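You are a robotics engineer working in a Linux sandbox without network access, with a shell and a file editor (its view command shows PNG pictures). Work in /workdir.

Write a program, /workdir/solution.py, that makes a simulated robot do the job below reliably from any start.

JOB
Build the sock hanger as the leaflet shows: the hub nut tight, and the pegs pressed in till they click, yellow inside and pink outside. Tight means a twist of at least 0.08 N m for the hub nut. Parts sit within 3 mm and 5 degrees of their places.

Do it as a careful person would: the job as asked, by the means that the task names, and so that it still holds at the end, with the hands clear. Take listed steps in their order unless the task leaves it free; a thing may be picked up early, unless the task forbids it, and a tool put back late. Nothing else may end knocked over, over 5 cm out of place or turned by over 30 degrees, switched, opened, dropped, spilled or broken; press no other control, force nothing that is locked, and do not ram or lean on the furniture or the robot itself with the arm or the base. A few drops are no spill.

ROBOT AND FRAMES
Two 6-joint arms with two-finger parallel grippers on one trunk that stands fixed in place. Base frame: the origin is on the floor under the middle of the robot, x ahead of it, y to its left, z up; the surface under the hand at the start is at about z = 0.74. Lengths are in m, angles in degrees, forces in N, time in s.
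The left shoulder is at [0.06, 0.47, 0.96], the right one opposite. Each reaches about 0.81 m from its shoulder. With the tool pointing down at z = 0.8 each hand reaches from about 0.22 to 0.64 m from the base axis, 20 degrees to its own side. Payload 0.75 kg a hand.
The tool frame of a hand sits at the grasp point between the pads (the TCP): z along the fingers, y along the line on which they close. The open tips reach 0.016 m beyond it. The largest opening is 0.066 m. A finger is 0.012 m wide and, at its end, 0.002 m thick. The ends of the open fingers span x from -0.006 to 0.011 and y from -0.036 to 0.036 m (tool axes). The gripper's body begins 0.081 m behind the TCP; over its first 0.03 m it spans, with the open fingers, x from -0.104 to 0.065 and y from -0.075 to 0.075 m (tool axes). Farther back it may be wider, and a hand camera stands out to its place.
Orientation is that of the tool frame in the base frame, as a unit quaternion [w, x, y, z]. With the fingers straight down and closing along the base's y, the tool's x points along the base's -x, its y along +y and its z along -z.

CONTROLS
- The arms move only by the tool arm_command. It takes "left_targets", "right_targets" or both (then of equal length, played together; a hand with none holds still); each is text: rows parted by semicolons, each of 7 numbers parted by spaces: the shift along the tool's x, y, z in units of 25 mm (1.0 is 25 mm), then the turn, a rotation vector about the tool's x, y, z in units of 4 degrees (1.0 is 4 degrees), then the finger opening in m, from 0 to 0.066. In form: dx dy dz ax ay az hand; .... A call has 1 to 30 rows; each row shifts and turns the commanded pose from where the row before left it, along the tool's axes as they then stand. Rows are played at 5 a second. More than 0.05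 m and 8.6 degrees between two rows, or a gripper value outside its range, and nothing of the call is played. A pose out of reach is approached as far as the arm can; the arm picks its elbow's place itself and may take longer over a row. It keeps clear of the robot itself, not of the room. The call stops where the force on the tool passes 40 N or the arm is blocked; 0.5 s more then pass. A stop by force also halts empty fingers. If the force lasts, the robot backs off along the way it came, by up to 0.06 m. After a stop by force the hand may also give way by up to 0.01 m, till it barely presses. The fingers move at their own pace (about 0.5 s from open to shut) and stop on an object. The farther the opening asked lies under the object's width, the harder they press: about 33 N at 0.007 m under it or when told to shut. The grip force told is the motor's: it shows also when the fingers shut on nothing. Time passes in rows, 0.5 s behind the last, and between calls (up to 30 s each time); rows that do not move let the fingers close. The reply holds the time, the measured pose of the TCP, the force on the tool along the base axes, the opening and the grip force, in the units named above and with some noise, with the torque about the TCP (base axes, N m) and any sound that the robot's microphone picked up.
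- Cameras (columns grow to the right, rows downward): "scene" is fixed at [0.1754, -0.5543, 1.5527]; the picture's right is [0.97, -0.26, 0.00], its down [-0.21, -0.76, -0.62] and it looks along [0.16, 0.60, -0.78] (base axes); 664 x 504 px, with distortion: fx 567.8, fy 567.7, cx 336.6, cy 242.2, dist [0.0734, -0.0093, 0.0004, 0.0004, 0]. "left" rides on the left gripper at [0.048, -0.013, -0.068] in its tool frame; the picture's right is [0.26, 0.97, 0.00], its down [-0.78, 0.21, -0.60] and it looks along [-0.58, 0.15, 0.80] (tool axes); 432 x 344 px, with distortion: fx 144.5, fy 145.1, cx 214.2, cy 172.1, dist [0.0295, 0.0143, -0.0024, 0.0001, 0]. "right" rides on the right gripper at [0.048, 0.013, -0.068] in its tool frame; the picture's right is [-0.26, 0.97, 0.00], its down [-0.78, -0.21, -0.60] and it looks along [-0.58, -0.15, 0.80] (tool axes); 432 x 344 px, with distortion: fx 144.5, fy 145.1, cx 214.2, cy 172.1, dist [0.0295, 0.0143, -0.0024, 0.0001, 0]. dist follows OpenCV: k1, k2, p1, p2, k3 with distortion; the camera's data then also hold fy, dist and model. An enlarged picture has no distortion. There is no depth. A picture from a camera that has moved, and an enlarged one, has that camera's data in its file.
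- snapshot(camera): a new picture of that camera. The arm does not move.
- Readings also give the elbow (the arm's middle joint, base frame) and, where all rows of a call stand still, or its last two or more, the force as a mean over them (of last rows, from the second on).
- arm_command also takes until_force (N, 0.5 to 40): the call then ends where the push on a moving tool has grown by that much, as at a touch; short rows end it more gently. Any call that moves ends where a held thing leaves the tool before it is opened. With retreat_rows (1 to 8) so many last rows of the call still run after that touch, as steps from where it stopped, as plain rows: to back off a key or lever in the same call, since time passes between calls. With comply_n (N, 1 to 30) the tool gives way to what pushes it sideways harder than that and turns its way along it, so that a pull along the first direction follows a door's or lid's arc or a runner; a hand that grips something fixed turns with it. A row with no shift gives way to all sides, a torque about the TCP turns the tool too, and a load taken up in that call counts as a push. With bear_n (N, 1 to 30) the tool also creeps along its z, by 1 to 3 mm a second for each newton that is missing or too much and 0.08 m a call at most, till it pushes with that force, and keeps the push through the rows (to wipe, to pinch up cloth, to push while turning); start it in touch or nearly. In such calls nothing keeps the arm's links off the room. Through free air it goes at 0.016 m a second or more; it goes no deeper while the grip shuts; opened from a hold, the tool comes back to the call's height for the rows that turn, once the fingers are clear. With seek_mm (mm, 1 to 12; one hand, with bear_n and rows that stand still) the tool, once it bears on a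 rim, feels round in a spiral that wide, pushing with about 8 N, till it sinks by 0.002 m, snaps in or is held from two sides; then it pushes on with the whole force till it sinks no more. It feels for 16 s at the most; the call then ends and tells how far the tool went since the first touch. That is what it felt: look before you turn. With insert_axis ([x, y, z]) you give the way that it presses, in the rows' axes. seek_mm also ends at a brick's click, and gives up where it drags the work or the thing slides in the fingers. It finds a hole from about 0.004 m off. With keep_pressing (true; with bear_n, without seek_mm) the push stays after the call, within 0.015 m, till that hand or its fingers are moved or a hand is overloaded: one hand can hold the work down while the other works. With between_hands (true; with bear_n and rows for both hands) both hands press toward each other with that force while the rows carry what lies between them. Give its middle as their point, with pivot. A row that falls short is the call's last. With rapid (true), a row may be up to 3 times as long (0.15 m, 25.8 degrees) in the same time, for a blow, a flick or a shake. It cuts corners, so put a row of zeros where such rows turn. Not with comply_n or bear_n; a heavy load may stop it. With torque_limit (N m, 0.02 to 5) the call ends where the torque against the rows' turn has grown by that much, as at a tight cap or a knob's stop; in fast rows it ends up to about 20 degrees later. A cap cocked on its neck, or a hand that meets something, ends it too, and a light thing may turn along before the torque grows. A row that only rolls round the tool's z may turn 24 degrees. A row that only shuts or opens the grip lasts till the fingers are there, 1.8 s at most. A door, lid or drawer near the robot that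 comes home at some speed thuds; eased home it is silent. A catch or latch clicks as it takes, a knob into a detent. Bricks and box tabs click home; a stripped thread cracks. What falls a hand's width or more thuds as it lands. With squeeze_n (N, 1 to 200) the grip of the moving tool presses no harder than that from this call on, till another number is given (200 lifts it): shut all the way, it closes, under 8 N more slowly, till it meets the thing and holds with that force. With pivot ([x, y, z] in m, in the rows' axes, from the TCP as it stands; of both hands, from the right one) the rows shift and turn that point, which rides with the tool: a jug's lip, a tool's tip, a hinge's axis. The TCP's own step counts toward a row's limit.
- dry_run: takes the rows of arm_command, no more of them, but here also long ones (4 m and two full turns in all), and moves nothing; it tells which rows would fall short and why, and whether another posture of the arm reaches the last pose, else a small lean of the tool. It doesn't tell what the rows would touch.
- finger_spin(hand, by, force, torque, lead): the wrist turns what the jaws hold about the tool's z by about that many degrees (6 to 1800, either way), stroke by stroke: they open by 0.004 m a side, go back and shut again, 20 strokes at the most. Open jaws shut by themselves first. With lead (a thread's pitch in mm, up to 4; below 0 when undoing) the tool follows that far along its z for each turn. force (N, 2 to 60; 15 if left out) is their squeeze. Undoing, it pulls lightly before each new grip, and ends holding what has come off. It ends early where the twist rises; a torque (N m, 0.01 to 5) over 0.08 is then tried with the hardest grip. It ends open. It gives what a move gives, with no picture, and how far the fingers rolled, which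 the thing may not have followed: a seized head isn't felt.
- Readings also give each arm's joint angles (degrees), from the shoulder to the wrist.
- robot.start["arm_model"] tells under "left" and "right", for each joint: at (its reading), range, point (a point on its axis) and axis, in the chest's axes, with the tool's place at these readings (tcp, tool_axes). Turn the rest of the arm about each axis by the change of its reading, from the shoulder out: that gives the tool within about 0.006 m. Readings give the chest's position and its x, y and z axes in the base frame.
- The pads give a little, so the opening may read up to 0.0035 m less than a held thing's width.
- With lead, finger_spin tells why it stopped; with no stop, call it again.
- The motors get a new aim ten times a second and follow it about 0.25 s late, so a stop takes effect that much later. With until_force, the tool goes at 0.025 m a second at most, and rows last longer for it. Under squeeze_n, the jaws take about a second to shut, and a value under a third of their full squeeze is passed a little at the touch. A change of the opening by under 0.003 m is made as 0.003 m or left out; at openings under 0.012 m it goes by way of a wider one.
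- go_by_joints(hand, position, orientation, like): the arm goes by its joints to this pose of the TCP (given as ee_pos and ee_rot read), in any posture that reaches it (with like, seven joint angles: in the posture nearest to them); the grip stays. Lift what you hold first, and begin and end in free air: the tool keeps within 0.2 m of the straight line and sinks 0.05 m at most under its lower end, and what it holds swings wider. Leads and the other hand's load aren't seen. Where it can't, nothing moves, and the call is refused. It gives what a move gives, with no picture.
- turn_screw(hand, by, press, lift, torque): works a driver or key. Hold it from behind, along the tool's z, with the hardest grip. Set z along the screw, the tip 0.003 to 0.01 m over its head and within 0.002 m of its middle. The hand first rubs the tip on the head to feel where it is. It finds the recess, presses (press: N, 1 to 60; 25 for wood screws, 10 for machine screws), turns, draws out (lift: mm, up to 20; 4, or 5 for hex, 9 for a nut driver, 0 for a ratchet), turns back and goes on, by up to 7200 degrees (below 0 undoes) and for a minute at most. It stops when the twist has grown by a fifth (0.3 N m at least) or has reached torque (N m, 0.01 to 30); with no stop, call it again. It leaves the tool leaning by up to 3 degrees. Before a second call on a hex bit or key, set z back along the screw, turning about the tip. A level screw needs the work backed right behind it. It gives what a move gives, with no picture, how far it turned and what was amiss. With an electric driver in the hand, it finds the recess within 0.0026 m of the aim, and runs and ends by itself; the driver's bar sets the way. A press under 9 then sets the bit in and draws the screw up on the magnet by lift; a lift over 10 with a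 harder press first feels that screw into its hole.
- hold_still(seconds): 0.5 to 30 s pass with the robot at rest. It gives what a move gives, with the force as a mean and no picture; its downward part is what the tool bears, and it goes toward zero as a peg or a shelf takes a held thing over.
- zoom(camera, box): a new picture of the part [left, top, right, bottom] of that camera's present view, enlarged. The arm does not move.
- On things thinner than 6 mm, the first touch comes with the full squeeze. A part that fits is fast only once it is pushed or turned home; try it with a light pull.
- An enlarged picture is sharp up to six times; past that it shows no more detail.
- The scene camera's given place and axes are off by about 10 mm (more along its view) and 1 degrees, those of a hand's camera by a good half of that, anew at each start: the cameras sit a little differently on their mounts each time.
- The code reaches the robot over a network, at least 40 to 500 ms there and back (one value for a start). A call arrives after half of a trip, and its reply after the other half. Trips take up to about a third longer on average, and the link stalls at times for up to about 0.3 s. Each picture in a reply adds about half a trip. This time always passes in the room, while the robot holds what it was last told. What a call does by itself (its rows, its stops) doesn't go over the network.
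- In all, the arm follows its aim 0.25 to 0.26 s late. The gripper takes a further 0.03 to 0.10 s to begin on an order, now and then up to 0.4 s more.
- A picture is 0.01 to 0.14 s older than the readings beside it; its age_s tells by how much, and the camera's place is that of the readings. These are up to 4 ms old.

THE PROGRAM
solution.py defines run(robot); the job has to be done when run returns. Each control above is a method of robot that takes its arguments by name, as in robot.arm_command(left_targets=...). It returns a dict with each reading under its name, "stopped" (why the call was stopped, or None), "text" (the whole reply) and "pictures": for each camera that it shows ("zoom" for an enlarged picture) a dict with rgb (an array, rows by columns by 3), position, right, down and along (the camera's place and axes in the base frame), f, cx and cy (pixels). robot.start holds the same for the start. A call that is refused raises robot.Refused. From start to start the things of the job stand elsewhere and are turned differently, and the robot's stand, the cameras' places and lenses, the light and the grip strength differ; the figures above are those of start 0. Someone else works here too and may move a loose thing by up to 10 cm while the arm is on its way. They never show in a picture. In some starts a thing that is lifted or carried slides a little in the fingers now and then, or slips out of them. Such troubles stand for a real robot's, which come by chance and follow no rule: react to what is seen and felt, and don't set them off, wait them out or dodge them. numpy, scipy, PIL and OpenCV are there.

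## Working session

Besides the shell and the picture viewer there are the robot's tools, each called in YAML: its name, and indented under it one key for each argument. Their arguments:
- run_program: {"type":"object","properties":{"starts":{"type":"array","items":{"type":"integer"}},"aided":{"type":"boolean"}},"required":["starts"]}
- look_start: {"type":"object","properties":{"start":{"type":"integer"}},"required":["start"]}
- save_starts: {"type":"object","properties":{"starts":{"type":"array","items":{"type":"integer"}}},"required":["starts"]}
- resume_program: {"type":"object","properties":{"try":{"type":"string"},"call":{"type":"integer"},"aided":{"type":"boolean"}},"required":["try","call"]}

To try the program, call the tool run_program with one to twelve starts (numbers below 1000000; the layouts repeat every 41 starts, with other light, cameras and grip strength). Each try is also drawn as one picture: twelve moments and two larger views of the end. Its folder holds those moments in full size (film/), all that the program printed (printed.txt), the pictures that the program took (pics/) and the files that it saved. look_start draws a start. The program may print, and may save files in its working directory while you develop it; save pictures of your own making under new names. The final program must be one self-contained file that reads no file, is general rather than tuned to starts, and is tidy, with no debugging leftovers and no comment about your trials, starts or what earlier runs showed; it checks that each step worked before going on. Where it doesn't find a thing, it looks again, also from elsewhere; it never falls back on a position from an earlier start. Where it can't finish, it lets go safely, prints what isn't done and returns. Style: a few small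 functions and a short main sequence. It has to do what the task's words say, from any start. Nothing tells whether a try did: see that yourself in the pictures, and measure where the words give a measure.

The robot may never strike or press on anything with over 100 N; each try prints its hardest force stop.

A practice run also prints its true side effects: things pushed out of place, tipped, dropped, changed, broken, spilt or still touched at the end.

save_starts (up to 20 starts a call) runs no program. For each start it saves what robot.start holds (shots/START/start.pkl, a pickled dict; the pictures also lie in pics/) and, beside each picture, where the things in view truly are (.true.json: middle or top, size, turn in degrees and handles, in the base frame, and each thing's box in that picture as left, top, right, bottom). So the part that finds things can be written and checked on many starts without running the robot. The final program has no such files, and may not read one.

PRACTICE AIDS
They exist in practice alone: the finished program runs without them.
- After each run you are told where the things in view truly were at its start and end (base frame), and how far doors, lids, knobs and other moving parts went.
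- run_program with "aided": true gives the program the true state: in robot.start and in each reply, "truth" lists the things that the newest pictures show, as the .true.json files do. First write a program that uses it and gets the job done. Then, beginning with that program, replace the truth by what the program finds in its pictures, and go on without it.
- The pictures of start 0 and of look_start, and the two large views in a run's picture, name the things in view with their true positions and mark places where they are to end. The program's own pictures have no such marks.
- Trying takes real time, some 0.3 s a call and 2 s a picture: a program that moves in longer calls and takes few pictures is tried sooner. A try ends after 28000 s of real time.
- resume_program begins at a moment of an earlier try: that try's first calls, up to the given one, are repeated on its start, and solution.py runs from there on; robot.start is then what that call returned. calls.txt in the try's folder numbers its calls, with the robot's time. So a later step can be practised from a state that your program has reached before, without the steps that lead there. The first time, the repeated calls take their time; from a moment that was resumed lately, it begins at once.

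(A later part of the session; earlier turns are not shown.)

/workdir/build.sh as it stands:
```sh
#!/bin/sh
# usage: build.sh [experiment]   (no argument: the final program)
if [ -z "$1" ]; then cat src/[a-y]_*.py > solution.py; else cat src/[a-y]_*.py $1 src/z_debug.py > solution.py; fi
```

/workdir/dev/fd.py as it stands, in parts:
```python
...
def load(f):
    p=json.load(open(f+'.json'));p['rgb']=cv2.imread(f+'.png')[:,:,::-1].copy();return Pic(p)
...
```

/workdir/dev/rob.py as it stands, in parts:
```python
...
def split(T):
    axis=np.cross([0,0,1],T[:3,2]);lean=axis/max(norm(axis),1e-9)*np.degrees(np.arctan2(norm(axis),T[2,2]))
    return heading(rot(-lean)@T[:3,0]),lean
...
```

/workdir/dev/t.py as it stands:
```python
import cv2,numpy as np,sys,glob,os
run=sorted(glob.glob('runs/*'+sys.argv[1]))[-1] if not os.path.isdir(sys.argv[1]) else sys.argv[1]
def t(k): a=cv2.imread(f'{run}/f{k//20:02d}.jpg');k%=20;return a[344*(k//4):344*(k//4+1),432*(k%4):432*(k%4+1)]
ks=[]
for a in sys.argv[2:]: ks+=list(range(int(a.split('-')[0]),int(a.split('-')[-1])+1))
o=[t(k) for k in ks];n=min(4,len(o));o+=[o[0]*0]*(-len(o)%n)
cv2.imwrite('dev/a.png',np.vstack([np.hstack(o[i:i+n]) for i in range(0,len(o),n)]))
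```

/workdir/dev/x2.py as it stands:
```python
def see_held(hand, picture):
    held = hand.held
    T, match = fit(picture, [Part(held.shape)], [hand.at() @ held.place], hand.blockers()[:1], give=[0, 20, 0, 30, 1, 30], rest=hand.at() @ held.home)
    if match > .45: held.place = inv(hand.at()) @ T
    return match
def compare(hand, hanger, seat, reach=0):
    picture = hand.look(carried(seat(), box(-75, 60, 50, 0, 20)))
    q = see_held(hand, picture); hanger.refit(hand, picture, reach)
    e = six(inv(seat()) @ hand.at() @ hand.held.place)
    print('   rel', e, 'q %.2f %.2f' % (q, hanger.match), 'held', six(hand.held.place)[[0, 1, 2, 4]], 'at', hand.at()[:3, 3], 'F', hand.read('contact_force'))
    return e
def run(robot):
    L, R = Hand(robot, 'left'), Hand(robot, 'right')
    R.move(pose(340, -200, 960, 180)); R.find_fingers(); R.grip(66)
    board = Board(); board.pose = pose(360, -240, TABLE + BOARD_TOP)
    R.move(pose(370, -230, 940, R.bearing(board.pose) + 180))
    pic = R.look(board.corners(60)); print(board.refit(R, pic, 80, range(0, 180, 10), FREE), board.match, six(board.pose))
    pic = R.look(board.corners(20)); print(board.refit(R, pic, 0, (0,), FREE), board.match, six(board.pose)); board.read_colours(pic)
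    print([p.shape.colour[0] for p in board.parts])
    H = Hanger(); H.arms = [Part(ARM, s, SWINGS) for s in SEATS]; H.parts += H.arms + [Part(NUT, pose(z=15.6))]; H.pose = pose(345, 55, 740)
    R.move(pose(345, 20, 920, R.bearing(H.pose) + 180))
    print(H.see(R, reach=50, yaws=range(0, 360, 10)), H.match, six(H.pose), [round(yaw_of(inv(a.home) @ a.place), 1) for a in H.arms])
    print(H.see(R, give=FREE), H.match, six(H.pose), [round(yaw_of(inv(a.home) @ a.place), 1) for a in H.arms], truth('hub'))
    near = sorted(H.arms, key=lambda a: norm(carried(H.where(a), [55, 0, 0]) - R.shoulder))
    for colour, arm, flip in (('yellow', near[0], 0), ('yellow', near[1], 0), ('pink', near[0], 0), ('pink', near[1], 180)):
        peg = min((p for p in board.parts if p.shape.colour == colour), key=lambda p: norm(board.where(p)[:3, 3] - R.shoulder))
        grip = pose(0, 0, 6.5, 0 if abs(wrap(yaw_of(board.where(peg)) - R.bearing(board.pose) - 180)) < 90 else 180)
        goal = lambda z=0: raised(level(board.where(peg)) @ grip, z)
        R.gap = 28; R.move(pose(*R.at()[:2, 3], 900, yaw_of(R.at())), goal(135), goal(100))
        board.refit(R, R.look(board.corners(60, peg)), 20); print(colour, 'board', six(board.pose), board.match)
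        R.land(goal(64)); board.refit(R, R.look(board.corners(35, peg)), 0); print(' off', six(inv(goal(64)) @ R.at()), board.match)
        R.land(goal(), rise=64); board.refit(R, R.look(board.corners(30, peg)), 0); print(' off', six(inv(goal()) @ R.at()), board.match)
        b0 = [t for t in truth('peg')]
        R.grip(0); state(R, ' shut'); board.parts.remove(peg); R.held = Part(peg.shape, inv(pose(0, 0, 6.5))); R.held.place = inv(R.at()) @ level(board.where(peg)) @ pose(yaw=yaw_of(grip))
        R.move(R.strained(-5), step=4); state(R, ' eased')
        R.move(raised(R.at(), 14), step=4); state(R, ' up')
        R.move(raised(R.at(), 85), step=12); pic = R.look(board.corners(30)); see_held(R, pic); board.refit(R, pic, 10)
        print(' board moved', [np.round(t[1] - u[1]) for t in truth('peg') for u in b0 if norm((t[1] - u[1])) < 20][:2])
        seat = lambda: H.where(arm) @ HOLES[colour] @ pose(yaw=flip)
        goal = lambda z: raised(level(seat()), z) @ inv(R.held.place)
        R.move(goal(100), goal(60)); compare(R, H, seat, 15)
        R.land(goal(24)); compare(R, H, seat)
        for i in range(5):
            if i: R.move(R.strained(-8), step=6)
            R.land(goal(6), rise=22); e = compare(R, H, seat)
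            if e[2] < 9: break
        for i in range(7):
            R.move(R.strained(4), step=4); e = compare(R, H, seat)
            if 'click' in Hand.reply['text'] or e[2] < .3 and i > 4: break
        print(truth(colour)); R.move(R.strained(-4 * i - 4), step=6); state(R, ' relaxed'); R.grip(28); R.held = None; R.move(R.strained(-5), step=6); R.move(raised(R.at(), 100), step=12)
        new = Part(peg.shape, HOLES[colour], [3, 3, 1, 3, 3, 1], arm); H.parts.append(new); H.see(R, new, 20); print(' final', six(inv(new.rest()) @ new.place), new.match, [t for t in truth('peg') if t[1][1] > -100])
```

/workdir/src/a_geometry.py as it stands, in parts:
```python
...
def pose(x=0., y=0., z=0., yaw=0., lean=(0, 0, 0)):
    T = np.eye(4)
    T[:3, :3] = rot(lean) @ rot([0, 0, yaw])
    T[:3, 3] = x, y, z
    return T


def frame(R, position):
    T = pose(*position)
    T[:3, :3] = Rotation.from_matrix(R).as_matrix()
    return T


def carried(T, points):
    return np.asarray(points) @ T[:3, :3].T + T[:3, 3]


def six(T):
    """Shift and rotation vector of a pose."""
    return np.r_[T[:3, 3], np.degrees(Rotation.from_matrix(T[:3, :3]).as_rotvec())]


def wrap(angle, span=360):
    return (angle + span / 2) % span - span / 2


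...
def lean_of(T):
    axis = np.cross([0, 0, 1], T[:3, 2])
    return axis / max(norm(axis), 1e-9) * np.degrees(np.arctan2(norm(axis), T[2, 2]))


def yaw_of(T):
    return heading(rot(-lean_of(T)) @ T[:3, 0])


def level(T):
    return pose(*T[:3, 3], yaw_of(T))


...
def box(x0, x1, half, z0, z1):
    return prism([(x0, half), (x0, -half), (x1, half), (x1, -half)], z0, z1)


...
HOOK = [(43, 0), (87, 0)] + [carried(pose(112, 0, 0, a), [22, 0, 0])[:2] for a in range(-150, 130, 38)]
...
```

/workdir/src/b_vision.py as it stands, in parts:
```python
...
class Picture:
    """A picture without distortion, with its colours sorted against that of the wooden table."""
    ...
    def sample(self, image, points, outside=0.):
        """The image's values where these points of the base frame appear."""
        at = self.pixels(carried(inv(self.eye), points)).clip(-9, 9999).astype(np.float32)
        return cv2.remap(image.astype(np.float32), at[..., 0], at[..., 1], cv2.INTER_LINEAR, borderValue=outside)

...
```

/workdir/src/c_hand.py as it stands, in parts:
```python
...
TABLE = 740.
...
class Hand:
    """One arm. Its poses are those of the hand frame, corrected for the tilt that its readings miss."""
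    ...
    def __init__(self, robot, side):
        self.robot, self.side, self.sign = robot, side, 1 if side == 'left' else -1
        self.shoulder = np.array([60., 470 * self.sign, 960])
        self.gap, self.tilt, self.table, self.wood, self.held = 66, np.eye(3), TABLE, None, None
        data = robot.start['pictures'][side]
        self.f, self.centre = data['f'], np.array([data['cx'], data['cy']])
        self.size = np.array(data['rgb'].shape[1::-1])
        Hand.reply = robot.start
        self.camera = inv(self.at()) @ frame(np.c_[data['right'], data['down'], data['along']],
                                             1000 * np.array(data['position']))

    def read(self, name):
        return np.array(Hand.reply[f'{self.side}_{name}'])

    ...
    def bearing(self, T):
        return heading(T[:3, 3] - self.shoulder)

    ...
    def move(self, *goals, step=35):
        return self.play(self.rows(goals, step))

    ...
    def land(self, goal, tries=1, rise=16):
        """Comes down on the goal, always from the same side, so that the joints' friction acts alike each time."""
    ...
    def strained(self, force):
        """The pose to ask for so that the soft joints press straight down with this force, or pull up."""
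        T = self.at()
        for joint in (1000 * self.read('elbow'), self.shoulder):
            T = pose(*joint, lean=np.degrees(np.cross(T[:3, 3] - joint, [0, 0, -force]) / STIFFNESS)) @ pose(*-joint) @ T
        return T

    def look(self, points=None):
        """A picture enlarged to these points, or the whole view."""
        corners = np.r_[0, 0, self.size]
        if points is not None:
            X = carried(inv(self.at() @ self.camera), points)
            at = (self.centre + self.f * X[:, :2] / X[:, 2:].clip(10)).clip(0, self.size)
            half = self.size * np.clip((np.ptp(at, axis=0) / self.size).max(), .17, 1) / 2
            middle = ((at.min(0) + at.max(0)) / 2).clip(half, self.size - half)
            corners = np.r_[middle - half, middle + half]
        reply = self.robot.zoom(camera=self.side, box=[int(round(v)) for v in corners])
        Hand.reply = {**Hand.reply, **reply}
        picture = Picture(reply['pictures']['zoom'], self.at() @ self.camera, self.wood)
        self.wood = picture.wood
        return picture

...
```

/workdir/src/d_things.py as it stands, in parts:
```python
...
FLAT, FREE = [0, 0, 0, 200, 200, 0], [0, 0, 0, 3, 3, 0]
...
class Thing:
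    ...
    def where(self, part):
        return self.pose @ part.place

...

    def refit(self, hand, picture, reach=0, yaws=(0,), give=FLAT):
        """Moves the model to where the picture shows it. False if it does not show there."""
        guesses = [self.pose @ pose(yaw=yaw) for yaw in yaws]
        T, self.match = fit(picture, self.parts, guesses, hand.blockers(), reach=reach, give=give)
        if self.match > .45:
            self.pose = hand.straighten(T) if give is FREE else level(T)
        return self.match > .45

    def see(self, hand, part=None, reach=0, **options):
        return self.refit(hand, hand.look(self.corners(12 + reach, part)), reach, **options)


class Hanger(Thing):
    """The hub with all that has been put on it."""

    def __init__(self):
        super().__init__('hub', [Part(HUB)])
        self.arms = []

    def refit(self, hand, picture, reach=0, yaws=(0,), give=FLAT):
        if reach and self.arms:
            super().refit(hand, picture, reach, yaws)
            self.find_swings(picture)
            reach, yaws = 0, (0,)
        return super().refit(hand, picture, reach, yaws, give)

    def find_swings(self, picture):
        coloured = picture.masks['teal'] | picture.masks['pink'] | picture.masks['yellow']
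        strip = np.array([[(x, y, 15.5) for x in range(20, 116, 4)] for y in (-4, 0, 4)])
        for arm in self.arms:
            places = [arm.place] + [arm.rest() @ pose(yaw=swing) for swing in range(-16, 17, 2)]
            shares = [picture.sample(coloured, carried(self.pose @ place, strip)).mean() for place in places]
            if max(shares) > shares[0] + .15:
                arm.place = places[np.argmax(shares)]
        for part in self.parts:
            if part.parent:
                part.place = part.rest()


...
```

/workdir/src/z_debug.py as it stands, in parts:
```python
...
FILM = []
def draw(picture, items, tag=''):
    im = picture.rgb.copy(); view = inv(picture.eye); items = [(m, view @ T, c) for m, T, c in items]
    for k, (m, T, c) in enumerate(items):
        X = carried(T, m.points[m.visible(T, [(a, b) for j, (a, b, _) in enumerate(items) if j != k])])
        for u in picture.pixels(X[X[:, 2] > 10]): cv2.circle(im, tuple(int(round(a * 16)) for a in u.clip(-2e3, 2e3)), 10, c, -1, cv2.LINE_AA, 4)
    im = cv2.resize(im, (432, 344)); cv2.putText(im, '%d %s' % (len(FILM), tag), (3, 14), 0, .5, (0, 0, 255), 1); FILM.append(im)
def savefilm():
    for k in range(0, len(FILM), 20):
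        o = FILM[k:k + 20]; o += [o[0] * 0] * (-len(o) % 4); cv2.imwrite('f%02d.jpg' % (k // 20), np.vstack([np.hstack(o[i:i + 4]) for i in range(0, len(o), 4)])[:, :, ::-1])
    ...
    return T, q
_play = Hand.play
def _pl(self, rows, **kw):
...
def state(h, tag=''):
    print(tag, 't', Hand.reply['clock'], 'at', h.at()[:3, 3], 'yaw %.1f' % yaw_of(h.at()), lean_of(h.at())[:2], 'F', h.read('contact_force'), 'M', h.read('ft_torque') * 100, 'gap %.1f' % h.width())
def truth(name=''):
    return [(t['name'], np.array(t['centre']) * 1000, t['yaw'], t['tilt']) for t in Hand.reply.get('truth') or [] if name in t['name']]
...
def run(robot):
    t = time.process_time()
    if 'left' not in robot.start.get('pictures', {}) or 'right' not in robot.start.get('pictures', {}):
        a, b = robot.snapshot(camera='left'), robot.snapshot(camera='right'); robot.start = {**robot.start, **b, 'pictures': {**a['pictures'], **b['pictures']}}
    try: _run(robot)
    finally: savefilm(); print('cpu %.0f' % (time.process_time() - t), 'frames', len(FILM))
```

View /workdir/dev/a.png

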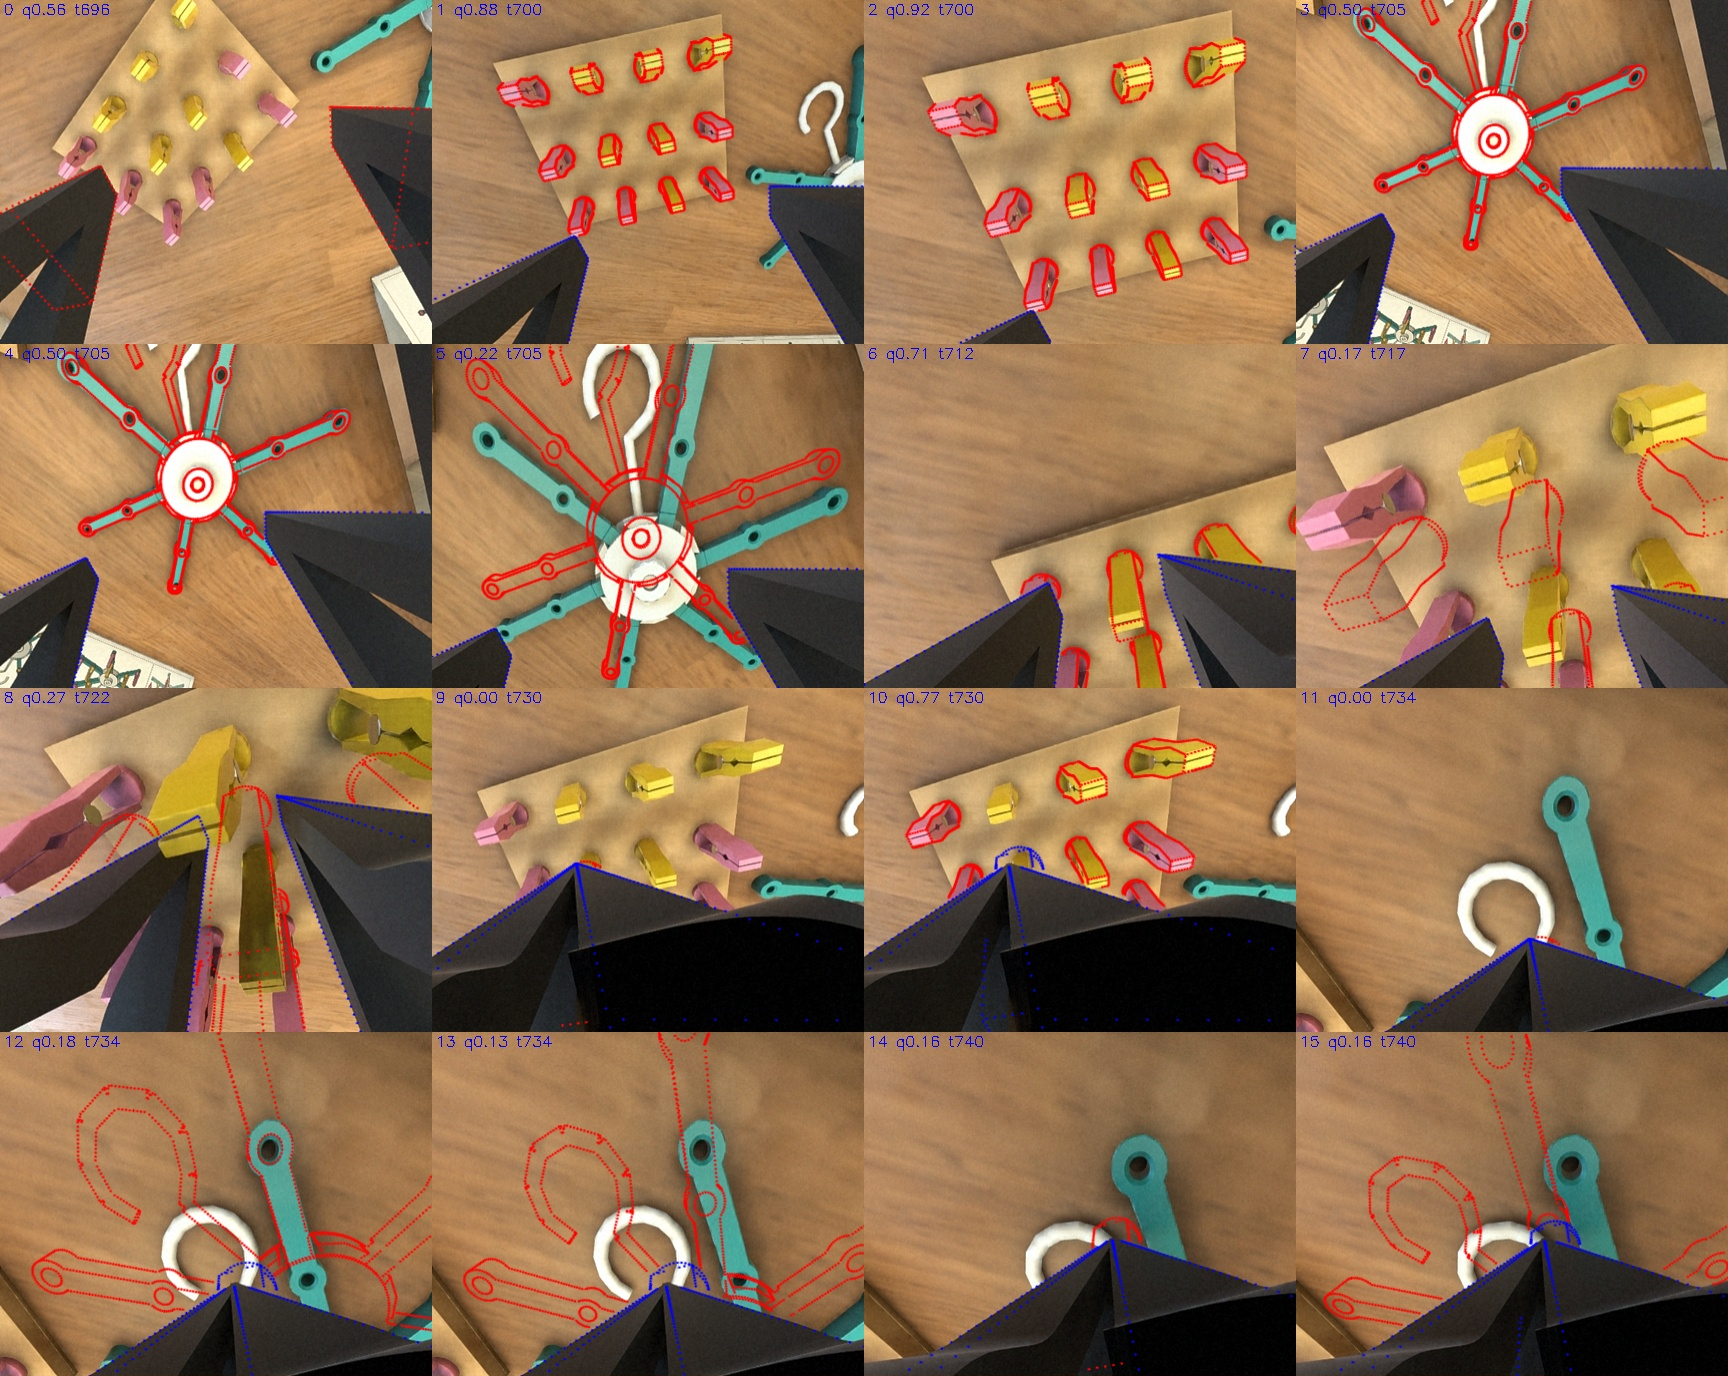

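View /workdir/runs/023_start16/film.png

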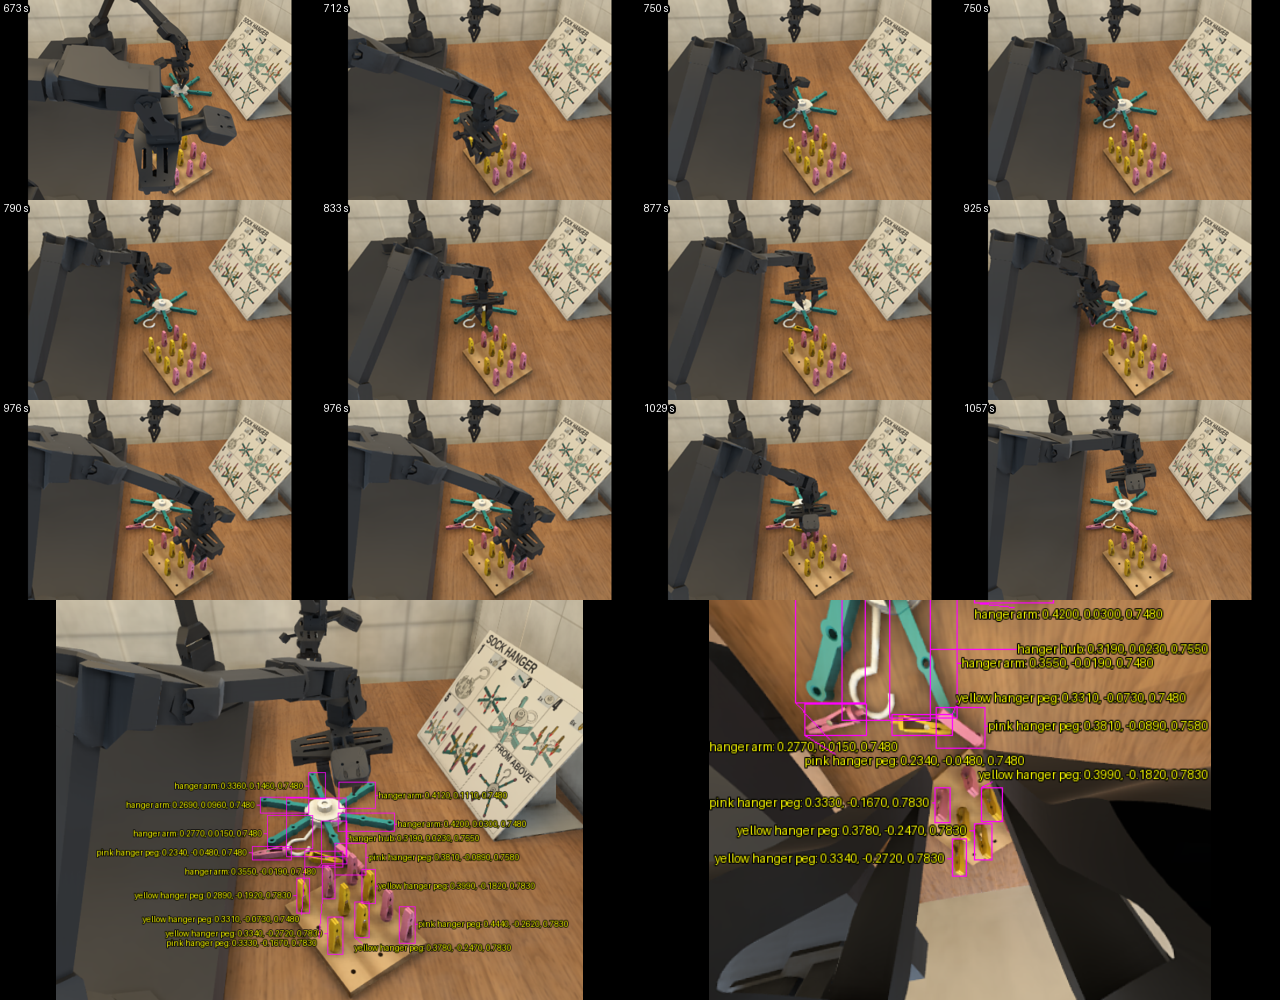

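```bash
cd /workdir && grep -n ">>" runs/023_start16/printed.txt | cut -c1-160; sed -n '325,345p' runs/023_start16/calls.txt | tr '\n' ';'; ls runs/023_start16/pics | head -5; sed -n '48,100p' runs/023_start16/printed.txt | grep -v "rel" | cut -c1-170
```

```text
6:   >> 711.5 ['stopped in row 11 (right hand): the arm was blocked; the commanded pose is now the measured one']
27:   >> 784.2 ['stopped in row 3 (right hand): the force on the tool passed its limit at 42 N (the readings are from after the stop); the commanded pose is now
51:   >> 868.6 ['stopped in row 3 (right hand): the force on the tool passed its limit at 42 N (the readings are from after the stop); the commanded pose is now
66:   >> 916.8 ["right hand out of reach, approached as far as the arm can: row 6 (row 6: the arm would meet the robot's body; short by 0.003 m and 0.0 degrees)
73:   >> 945.0 ["right hand out of reach, approached as far as the arm can: row 2 (row 2: the arm would meet the robot's body; short by 0.003 m and 0.0 degrees)
75:   >> 947.1 ["right hand out of reach, approached as far as the arm can: row 2 (row 2: the arm would meet the robot's body; short by 0.003 m and 0.0 degrees)
77:   >> 949.1 ["right hand out of reach, approached as far as the arm can: row 1 (row 1: the arm would meet the robot's body; short by 0.003 m and 0.0 degrees)
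79:   >> 951.4 ["right hand out of reach, approached as far as the arm can: row 2 (row 2: the arm would meet the robot's body; short by 0.003 m and 0.0 degrees)
81:   >> 953.7 ["right hand out of reach, approached as far as the arm can: row 2 (row 2: the arm would meet the robot's body; short by 0.003 m and 0.0 degrees)
105:   >> 1042.0 ['stopped in row 3 (right hand): the force on the tool passed its limit at 40 N (the readings are from after the stop); the commanded pose is n
325 681.3 s arm_command;326 683.7 s arm_command;327 689.4 s arm_command;328 690.9 s arm_command;329 691.4 s snapshot;330 692.0 s snapshot;331 694.7 s arm_command;332 696.2 s arm_command;333 696.6 s zoom;334 698.4 s arm_command;335 700.3 s arm_command;336 700.7 s zoom;337 702.1 s zoom;338 705.1 s arm_command;339 705.5 s zoom;340 707.4 s zoom;341 711.5 s arm_command;342 712.0 s zoom;343 716.6 s arm_command;344 717.0 s zoom;345 722.4 s arm_command;383_left.json
383_left.png
384_right.json
384_right.png
387_zoom.json
   >> 868.6 ['stopped in row 3 (right hand): the force on the tool passed its limit at 42 N (the readings are from after the stop); the commanded pose is now the measured
[('yellow hanger peg', array([ 399., -177.,  783.]), 29.0, 0), ('yellow hanger peg', array([341., -48., 777.]), 90.0, 1), ('yellow hanger peg', array([ 333., -265.,  783.
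 final [-0.3  0.2  0.1  0.1 -0.2  0.3] 0.19310344827586207 [('yellow hanger peg', array([331., -73., 748.]), -111.0, 93)]
pink board [ 369.3 -223.8  758.8    0.     0.    34.9] 0.8053691275167785
 off [-2.1  3.5 -4.5  0.1  0.3 -0.8] 0.6527777777777778
 off [ 0.   1.5  0.1  0.   0.1 -0.2] 0.4230769230769231
 shut t 899.0 at [ 366.1 -308.4  765.4] yaw -144.6 [-0.1 -0.1] F [0.6 0.1 1.3] M [2. 3. 1.] gap 10.9
 eased t 900.3 at [ 365.8 -308.8  765.4] yaw -144.6 [-0.2 -0. ] F [-1.3  0.1 -1.8] M [10. -6. -5.] gap 10.9
 up t 902.0 at [ 365.5 -309.5  775.7] yaw -144.5 [-0.4 -0.1] F [ 0.6  1.  -3.4] M [ 1. -4. -4.] gap 10.9
 board moved [array([ 0., -3.,  0.]), array([ 1., -3.,  0.])]
   >> 916.8 ["right hand out of reach, approached as far as the arm can: row 6 (row 6: the arm would meet the robot's body; short by 0.003 m and 0.0 degrees)"]
   >> 945.0 ["right hand out of reach, approached as far as the arm can: row 2 (row 2: the arm would meet the robot's body; short by 0.003 m and 0.0 degrees)"]
   >> 947.1 ["right hand out of reach, approached as far as the arm can: row 2 (row 2: the arm would meet the robot's body; short by 0.003 m and 0.0 degrees)"]
   >> 949.1 ["right hand out of reach, approached as far as the arm can: row 1 (row 1: the arm would meet the robot's body; short by 0.003 m and 0.0 degrees)"]
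   >> 951.4 ["right hand out of reach, approached as far as the arm can: row 2 (row 2: the arm would meet the robot's body; short by 0.003 m and 0.0 degrees)"]
   >> 953.7 ["right hand out of reach, approached as far as the arm can: row 2 (row 2: the arm would meet the robot's body; short by 0.003 m and 0.0 degrees)"]
[('pink hanger peg', array([ 444., -260.,  783.]), 31.0, 0), ('pink hanger peg', array([219., -46., 778.]), 30.0, 2), ('pink hanger peg', array([ 332., -166.,  783.]), 30
 final [-0.2 -1.1 -0.1  0.2 -0.2  0. ] 0.328125 [('yellow hanger peg', array([331., -73., 748.]), -111.0, 93), ('pink hanger peg', array([234., -48., 748.]), 95.0, 94)]
pink board [ 371.8 -230.9  756.     0.     0.    35.2] 0.7995469988674971
 off [-0.9  1.6 -3.8  0.   0.1 -0.8] 0.6563786008230452
 off [-1.8  1.8 -0.8  0.1 -0.2 -1.3] 0.4696132596685083
 shut t 984.2 at [ 410.1 -285.9  764.5] yaw -144.0 [ 0.1 -0. ] F [0.7 0.5 3.7] M [-4.  7.  5.] gap 10.9
 eased t 985.7 at [ 409.2 -286.5  764.4] yaw -143.8 [-0.1  0.3] F [ 0.   1.  -1.5] M [-2.  8. -9.] gap 10.9
 up t 987.4 at [ 408.1 -287.9  774.5] yaw -143.6 [-0.3  0.5] F [-0.9 -0.3 -3.6] M [ 7. -8. -3.] gap 10.9
 board moved [array([ 0., -2.,  0.]), array([ 0., -2.,  0.])]
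```

```bash
cd /workdir && cat > dev/o.py <<'E'
import glob,json,pickle,time,sys
for f in sorted(glob.glob('/workdir/src/[a-y]_*.py')): exec(open(f).read())
from PIL import Image
np.set_printoptions(precision=1, suppress=True, linewidth=220)
def loadpic(f):
    d=json.load(open(f.replace('.png','.json')));d['rgb']=np.array(Image.open(f).convert('RGB'))
    eye=frame(np.c_[d['right'],d['down'],d['along']],1000*np.array(d['position']));return d,eye
E
python - <<'E'
exec(open('/workdir/dev/o.py').read())
S=pickle.load(open('runs/022_start26/survey.pkl','rb'))
for s in S:
    d=s[1];eye=frame(np.c_[d['right'],d['down'],d['along']],1000*np.array(d['position']));print(six(inv(s[3])@eye),six(s[3]),{k:v for k,v in d.items() if k in('age_s',)})
print(d.keys())
print(open('runs/022_start26/pics/008_zoom.json').read())
E
ls runs/023_start16/pics | tr '\n' ' '
```

```text
[ 43.3  12.3  84.2 117.5 -90.4 -29.9] [ 307.3  204.3 1037.4    0.5   -1.3  164.9] {'age_s': 0.098}
[ 43.   12.   83.5 117.3 -90.3 -30.1] [ 363.4  197.6 1037.3  -23.5   -3.2  163.7] {'age_s': 0.116}
[ 42.9  11.9  83.7 117.5 -90.2 -30. ] [ 410.   199.  1040.2  -48.5   -6.2  158.1] {'age_s': 0.091}
[  44.3  -13.2   84.5   93.3 -121.   -40.1] [ 309.9 -199.3 1034.5    0.2   -1.  -164.8] {'age_s': 0.094}
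[  43.8  -12.6   84.3   93.4 -120.9  -40.2] [ 361.4 -199.4 1039.6   23.3   -3.3 -163.6] {'age_s': 0.099}
[  44.3  -12.5   84.4   93.2 -120.8  -40.2] [ 410.2 -200.3 1039.9   48.1   -6.7 -158.4] {'age_s': 0.094}
dict_keys(['position', 'right', 'down', 'along', 'f', 'cx', 'cy', 'age_s', 'rgb'])
{"position": [0.2626, 0.2023, 1.1218], "right": [0.0034, 0.9998, 0.0152], "down": [0.8056, -0.0117, 0.5924], "along": [0.5925, 0.0102, -0.8055], "f": 153.3, "cx": 214.6, "cy": 170.4, "age_s": 0.098}
383_left.json 383_left.png 384_right.json 384_right.png 387_zoom.json 387_zoom.png 390_zoom.json 390_zoom.png 391_zoom.json 391_zoom.png 393_zoom.json 393_zoom.png 394_zoom.json 394_zoom.png 397_zoom.json 397_zoom.png 399_zoom.json 399_zoom.png 401_zoom.json 401_zoom.png 406_zoom.json 406_zoom.png 408_zoom.json 408_zoom.png 410_zoom.json 410_zoom.png 412_zoom.json 412_zoom.png 416_zoom.json 416_zoom.png 419_zoom.json 419_zoom.png 422_zoom.json 422_zoom.png 425_zoom.json 425_zoom.png 427_zoom.json 427_zoom.png 429_zoom.json 429_zoom.png 431_zoom.json 431_zoom.png 433_zoom.json 433_zoom.png 435_zoom.json 435_zoom.png 437_zoom.json 437_zoom.png 439_zoom.json 439_zoom.png 445_zoom.json 445_zoom.png 447_zoom.json 447_zoom.png 449_zoom.json 449_zoom.png 451_zoom.json 451_zoom.png 456_zoom.json 456_zoom.png 458_zoom.json 458_zoom.png 460_zoom.json 460_zoom.png 462_zoom.json 462_zoom.png 466_zoom.json 466_zoom.png 469_zoom.json 469_zoom.png 472_zoom.json 472_zoom.png 475_zoom.json 475_zoom.png 477_zoom.json 477_zoom.png 479_zoom.json 479_zoom.png 481_zoom.json 481_zoom.png 483_zoom.json 483_zoom.png 485_zoom.json 485_zoom.png 487_zoom.json 487_zoom.png 489_zoom.json 489_zoom.png 495_zoom.json 495_zoom.png 497_zoom.json 497_zoom.png 499_zoom.json 499_zoom.png 501_zoom.json 501_zoom.png 506_zoom.json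 506_zoom.png 508_zoom.json 508_zoom.png 510_zoom.json 510_zoom.png 512_zoom.json 512_zoom.png 515_zoom.json 515_zoom.png 519_zoom.json 519_zoom.png 522_zoom.json 522_zoom.png 525_zoom.json 525_zoom.png 527_zoom.json 527_zoom.png 529_zoom.json 529_zoom.png 531_zoom.json 531_zoom.png 533_zoom.json 533_zoom.png 535_zoom.json 535_zoom.png 537_zoom.json 537_zoom.png 539_zoom.json 539_zoom.png 544_zoom.json 544_zoom.png 546_zoom.json 546_zoom.png 549_zoom.json 549_zoom.png 551_zoom.json 551_zoom.png 556_zoom.json 556_zoom.png 558_zoom.json 558_zoom.png 560_zoom.json 560_zoom.png 562_zoom.json 562_zoom.png 565_zoom.json 565_zoom.png 568_zoom.json 568_zoom.png 571_zoom.json 571_zoom.png 575_zoom.json 575_zoom.png 577_zoom.json 577_zoom.png 579_zoom.json 579_zoom.png 581_zoom.json 581_zoom.png 583_zoom.json 583_zoom.png 585_zoom.json 585_zoom.png 587_zoom.json 587_zoom.png 589_zoom.json 589_zoom.png 594_zoom.json 594_zoom.png 
```

```bash
cd /workdir && python - <<'E'
p='/workdir/src/z_debug.py';s=open(p).read()
s=s.replace("_play = Hand.play","""PICS = []
_look = Hand.look
def _lk(self, points=None):
    p = _look(self, points); d = p.data
    PICS.append(dict(d, rgb=cv2.imencode('.jpg', d['rgb'], [1, 95])[1], eye=p.eye, at=self.at(), gap=self.width(), side=self.side, wood=self.wood, frame=len(FILM), truth=truth(), clock=Hand.reply['clock']))
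    T = frame(Rotation.from_quat(np.roll(self.read('ee_rot'), -1)).as_matrix(), 1000 * self.read('ee_pos'))
    e = carried(inv(T), 1000 * np.array(d['position'])) - [48, -13 * self.sign, -68]
    if norm(e) > 1: print('   MOVING', len(FILM), e)
    return p
Hand.look = _lk
_play = Hand.play""")
s=s.replace("finally: savefilm();","finally: savefilm(); pickle.dump(PICS, open('pics.pkl', 'wb'));")
open(p,'w').write(s)
s=open('/workdir/dev/x2.py').read()
s=s.replace("        R.land(goal(64));","        state(R); return\n        R.land(goal(64));")
open('/workdir/dev/x3.py','w').write(s)
E
cat >> dev/o.py <<'E'
def pics(run):
    P=pickle.load(open(sorted(glob.glob(f'/workdir/runs/{run}*'))[-1]+'/pics.pkl','rb'))
    for d in P: d['rgb']=cv2.imdecode(d['rgb'],1)
    return P
class Fake:
    def __init__(s,d): s.d=d;s.held=None;s.wood=d['wood']
    def at(s): return s.d['at']
    def width(s): return s.d['gap']
    def straighten(s,T): print('  lean',lean_of(T));return level(T)
    blockers=Hand.blockers
def picture(d):
    p=Picture(d,d['eye'],d['wood']);p.rgb=d['rgb'];return p
run=None
exec(open('/workdir/src/z_debug.py').read().split('_pinit')[0])
def show(n=4):
    o=FILM[:];n=min(n,len(o));o+=[o[0]*0]*(-len(o)%n);cv2.imwrite('/workdir/dev/a.png',np.vstack([np.hstack(o[i:i+n]) for i in range(0,len(o),n)])[:,:,::-1])
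_fit=fit
def fit(picture, parts, guesses, blockers=(), **kw):
    T, q = _fit(picture, parts, guesses, blockers, **kw)
    draw(picture, [(p.shape, T @ p.place, (255, 0, 0)) for p in parts] + [(m, P, (0, 0, 255)) for m, P in blockers], 'q%.2f' % q)
    return T, q
E
./build.sh dev/x3.py
```

```text
(no output)
```

resume_program:
  try: "021_start16"
  call: 328
  aided: true

```text
start 16: the program ran to its end; ended at 713 s after 14 calls; force stops 0; side effects: none; picture: runs/024_start16/film.png
truly, at the start (base frame, m): hanger hub middle [0.494, 0.154, 0.755], turned -13.0 degrees; hanger arm middle [0.23, 0.358, 0.748], turned -106.0 degrees; hanger arm middle [0.309, 0.311, 0.748], turned -85.0 degrees; hanger arm middle [0.432, 0.396, 0.748], turned 10.0 degrees; hanger arm middle [0.513, 0.315, 0.748], turned -26.0 degrees; hanger arm middle [0.6, 0.45, 0.748], turned -16.0 degrees; hanger arm middle [0.321, 0.147, 0.748], turned -113.0 degrees; yellow hanger peg middle [0.4, -0.175, 0.783], turned 28.0 degrees; pink hanger peg middle [0.443, -0.256, 0.783], turned 28.0 degrees; yellow hanger peg middle [0.312, -0.222, 0.783], turned 28.0 degrees; pink hanger peg middle [0.355, -0.303, 0.783], turned 28.0 degrees; yellow hanger peg middle [0.333, -0.263, 0.783], turned 28.0 degrees; pink hanger peg middle [0.334, -0.158, 0.783], turned 28.0 degrees; yellow hanger peg middle [0.378, -0.239, 0.783], turned 28.0 degrees; pink hanger peg middle [0.399, -0.28, 0.783], turned 28.0 degrees; yellow hanger peg middle [0.29, -0.181, 0.783], turned 28.0 degrees
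truly, at the end (base frame, m): hanger hub middle [0.318, 0.022, 0.755], turned 148.0 degrees; hanger arm middle [0.268, 0.095, 0.748], turned 160.0 degrees; hanger arm middle [0.335, 0.144, 0.748], turned 101.0 degrees; hanger arm middle [0.411, 0.11, 0.748], turned 40.0 degrees; hanger arm middle [0.419, 0.029, 0.748], turned -18.0 degrees; hanger arm middle [0.276, 0.014, 0.748], turned -141.0 degrees; hanger arm middle [0.353, -0.02, 0.748], turned -79.0 degrees; yellow hanger peg middle [0.4, -0.175, 0.783], turned 28.0 degrees; pink hanger peg middle [0.443, -0.256, 0.783], turned 28.0 degrees; yellow hanger peg middle [0.312, -0.222, 0.783], turned 28.0 degrees; pink hanger peg middle [0.355, -0.303, 0.783], turned 28.0 degrees; yellow hanger peg middle [0.333, -0.263, 0.783], turned 28.0 degrees; pink hanger peg middle [0.334, -0.158, 0.783], turned 28.0 degrees; yellow hanger peg middle [0.378, -0.239, 0.783], turned 28.0 degrees; pink hanger peg middle [0.399, -0.28, 0.783], turned 28.0 degrees; yellow hanger peg middle [0.29, -0.181, 0.783], turned 28.0 degrees
   MOVING 1 [-0.7 -0.8  0. ]
True 0.8861607142857143 [ 374.8 -226.2  750.8    0.     0.    32.2]
   MOVING 2 [-0.6 -0.9  0.3]
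True 0.9165923282783229 [ 373.7 -223.3  751.1    0.     0.    32.2]
['p', 'y', 'y', 'y', 'p', 'y', 'y', 'p', 'p', 'p', 'y', 'p']
   MOVING 3 [-3.   1.3 10.9]
True 0.4932070811033347 [339.7  33.5 714.8   0.    0.  127.2] [np.float64(0.8), np.float64(-2.3), np.float64(1.4), np.float64(1.7), np.float64(-0.1), np.float64(-0.0)]
   MOVING 5 [-3.4  0.5  6.4]
False 0.21938361719383617 [339.7  33.5 714.8   0.    0.  127.2] [np.float64(-0.1), np.float64(-0.8), np.float64(0.8), np.float64(-0.1), np.float64(0.0), np.float64(0.1)] [('hanger hub', array([318.,  22., 755.]), 148.0, 0)]
   >> 711.8 ['stopped in row 11 (right hand): the arm was blocked; the commanded pose is now the measured one']
   MOVING 6 [-0.3 -0.9 -0.2]
yellow board [ 390.2 -199.8  772.2    0.     0.    34.9] 0.7417943107221007
 t 711.8 at [ 333.8 -270.   857.6] yaw -147.2 [0.1 0.8] F [-1.2 -1.1 -1.5] M [-5.  5.  0.] gap 28.0
cpu 3 frames 7
```

```bash
cd /workdir && python dev/t.py runs/023_start16 42-49
```

```text
(no output)
```

View /workdir/dev/a.png

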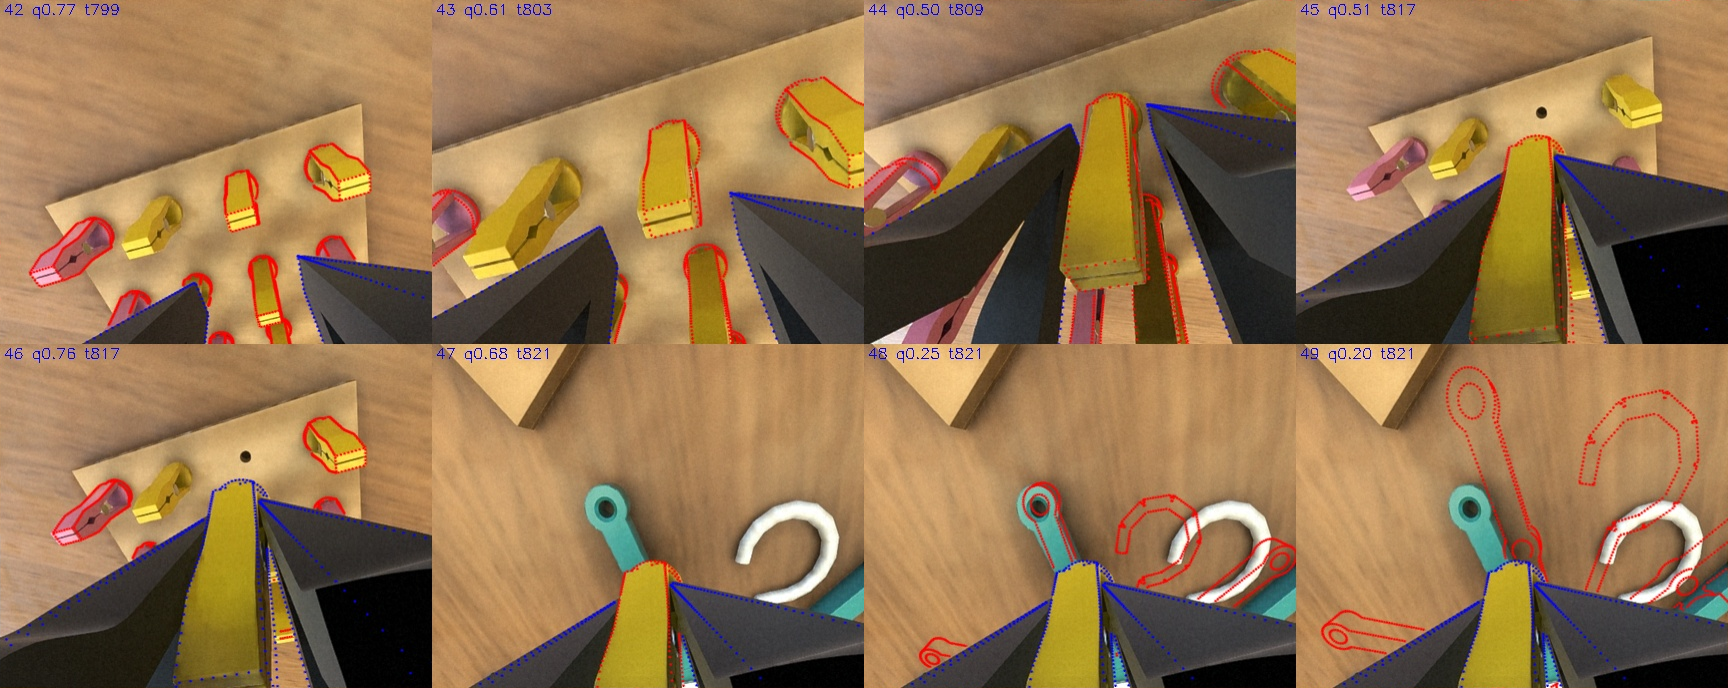

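```bash
cd /workdir && python - <<'E'
p='/workdir/src/c_hand.py';s=open(p).read()
s=s.replace('''        corners = np.r_[0, 0, self.size]
''','''        for _ in range(8):
            before, Hand.reply = self.at(), self.robot.hold_still(seconds=.5)
            if norm((self.at() - before)[:3, 3]) < 1.5:
                break
        corners = np.r_[0, 0, self.size]
''')
s=s.replace('''        Hand.reply = {**Hand.reply, **reply}
        picture = Picture(reply['pictures']['zoom'], self.at() @ self.camera, self.wood)''','''        Hand.reply = {**Hand.reply, **reply}
        picture = Picture(reply['pictures']['zoom'], self.at() @ self.camera, self.wood)''')
s=s.replace('''    def look(self, points=None):''','''    def viewpoint(self, T, distance):
        """A pose that has this place in view; for far places the hand leans, so that the arm stays bent."""
        lean = np.clip((norm((T[:3, 3] - self.shoulder)[:2]) - 450) / 9, 0, 30)
        return pose(*T[:2, 3], TABLE, self.bearing(T)) @ pose(lean=(0, -lean, 0)) @ pose(-10, 0, distance, 180)

    def look(self, points=None):''')
open(p,'w').write(s)
p='/workdir/src/d_things.py';s=open(p).read()
a=s.index('    def refit(self, hand, picture, reach=0, yaws=(0,), give=FLAT):\n        if reach and self.arms');b=s.index('    def find_swings')
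s=s[:a]+'''    def refit(self, hand, picture, reach=0, yaws=(0,), give=FLAT):
        if self.arms and len(yaws) > 1:
            before = self.pose
            self.pose = level(fit(picture, self.parts, [before @ pose(yaw=yaw) for yaw in yaws], hand.blockers(), reach, FLAT)[0])
            self.find_hook(picture)
            self.find_swings(picture)
            if super().refit(hand, picture, give=give):
                return True
            self.pose = before
            return False
        return super().refit(hand, picture, reach, yaws, give)

    def find_hook(self, picture):
        hook = np.array([[(x, 0, 3) for x in range(50, 90, 5)] + [(x, y, 3) for x, y in HOOK[1:]]])
        shares = [picture.sample(picture.masks['white'], carried(self.pose @ pose(yaw=yaw), hook)).mean() for yaw in range(360)]
        if max(shares) > .35:
            self.pose = self.pose @ pose(yaw=np.argmax(np.convolve(np.tile(shares, 3), [1, 2, 3, 2, 1], 'same')[360:720]))

'''+s[b:]
open(p,'w').write(s)
s=open('/workdir/dev/x2.py').read()
a=s.index("    R.move(pose(345, 20, 920");b=s.index("    for colour, arm, flip")
s=s[:a]+'''    R.move(R.viewpoint(H.pose, 210))
    sw = lambda: np.array([yaw_of(inv(a.home) @ a.place) for a in H.arms])
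    print(H.see(R, reach=50, yaws=range(0, 60, 10)), H.match, six(H.pose), sw())
    print(H.see(R, give=FREE), H.match, six(H.pose), sw(), truth('hub'))
    near = sorted(H.arms, key=lambda a: norm(carried(H.where(a), [55, 0, 0]) - R.shoulder))
    near = [a for a in near if abs(wrap(yaw_of(H.where(a)) - R.bearing(H.pose))) < 168]; print([yaw_of(H.where(a)) for a in near])
'''+s[b:]
s=s.replace("(('yellow', near[0], 0), ('yellow', near[1], 0), ('pink', near[0], 0), ('pink', near[1], 180))","(('yellow', near[0], 180), ('yellow', near[1], 180), ('pink', near[0], 180), ('pink', near[1], 180))")
s=s.replace("box(-75, 60, 50, 0, 20)","box(-25, 85, 45, 0, 20)")
s=s.replace("pic = R.look(board.corners(30)); see_held(R, pic);","pic = R.look(np.vstack([board.corners(30), carried(R.at(), [[0, 0, 70]])])); see_held(R, pic);")
s=s.replace("compare(R, H, seat, 15)\n","compare(R, H, seat, 15)\n        if H.match < .45: return\n")
s=s.replace("        for i in range(7):\n            R.move(R.strained(4), step=4); e = compare(R, H, seat)\n            if 'click' in Hand.reply['text'] or e[2] < .3 and i > 4: break","        else: return\n        for i in range(7):\n            R.move(R.strained(2.5), step=4); t = Hand.reply['text']; e = compare(R, H, seat)\n            if 'click' in t or e[2] < .3 and i > 4: break")
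s=s.replace("print(truth(colour)); R.move(R.strained(-4 * i - 4), step=6)","print([t for t in truth('peg') if t[1][1] > -100]); R.move(R.strained(-2.5 * i - 4), step=6)")
open('/workdir/dev/x2.py','w').write(s)
E
./build.sh dev/x2.py
```

```text
(no output)
```

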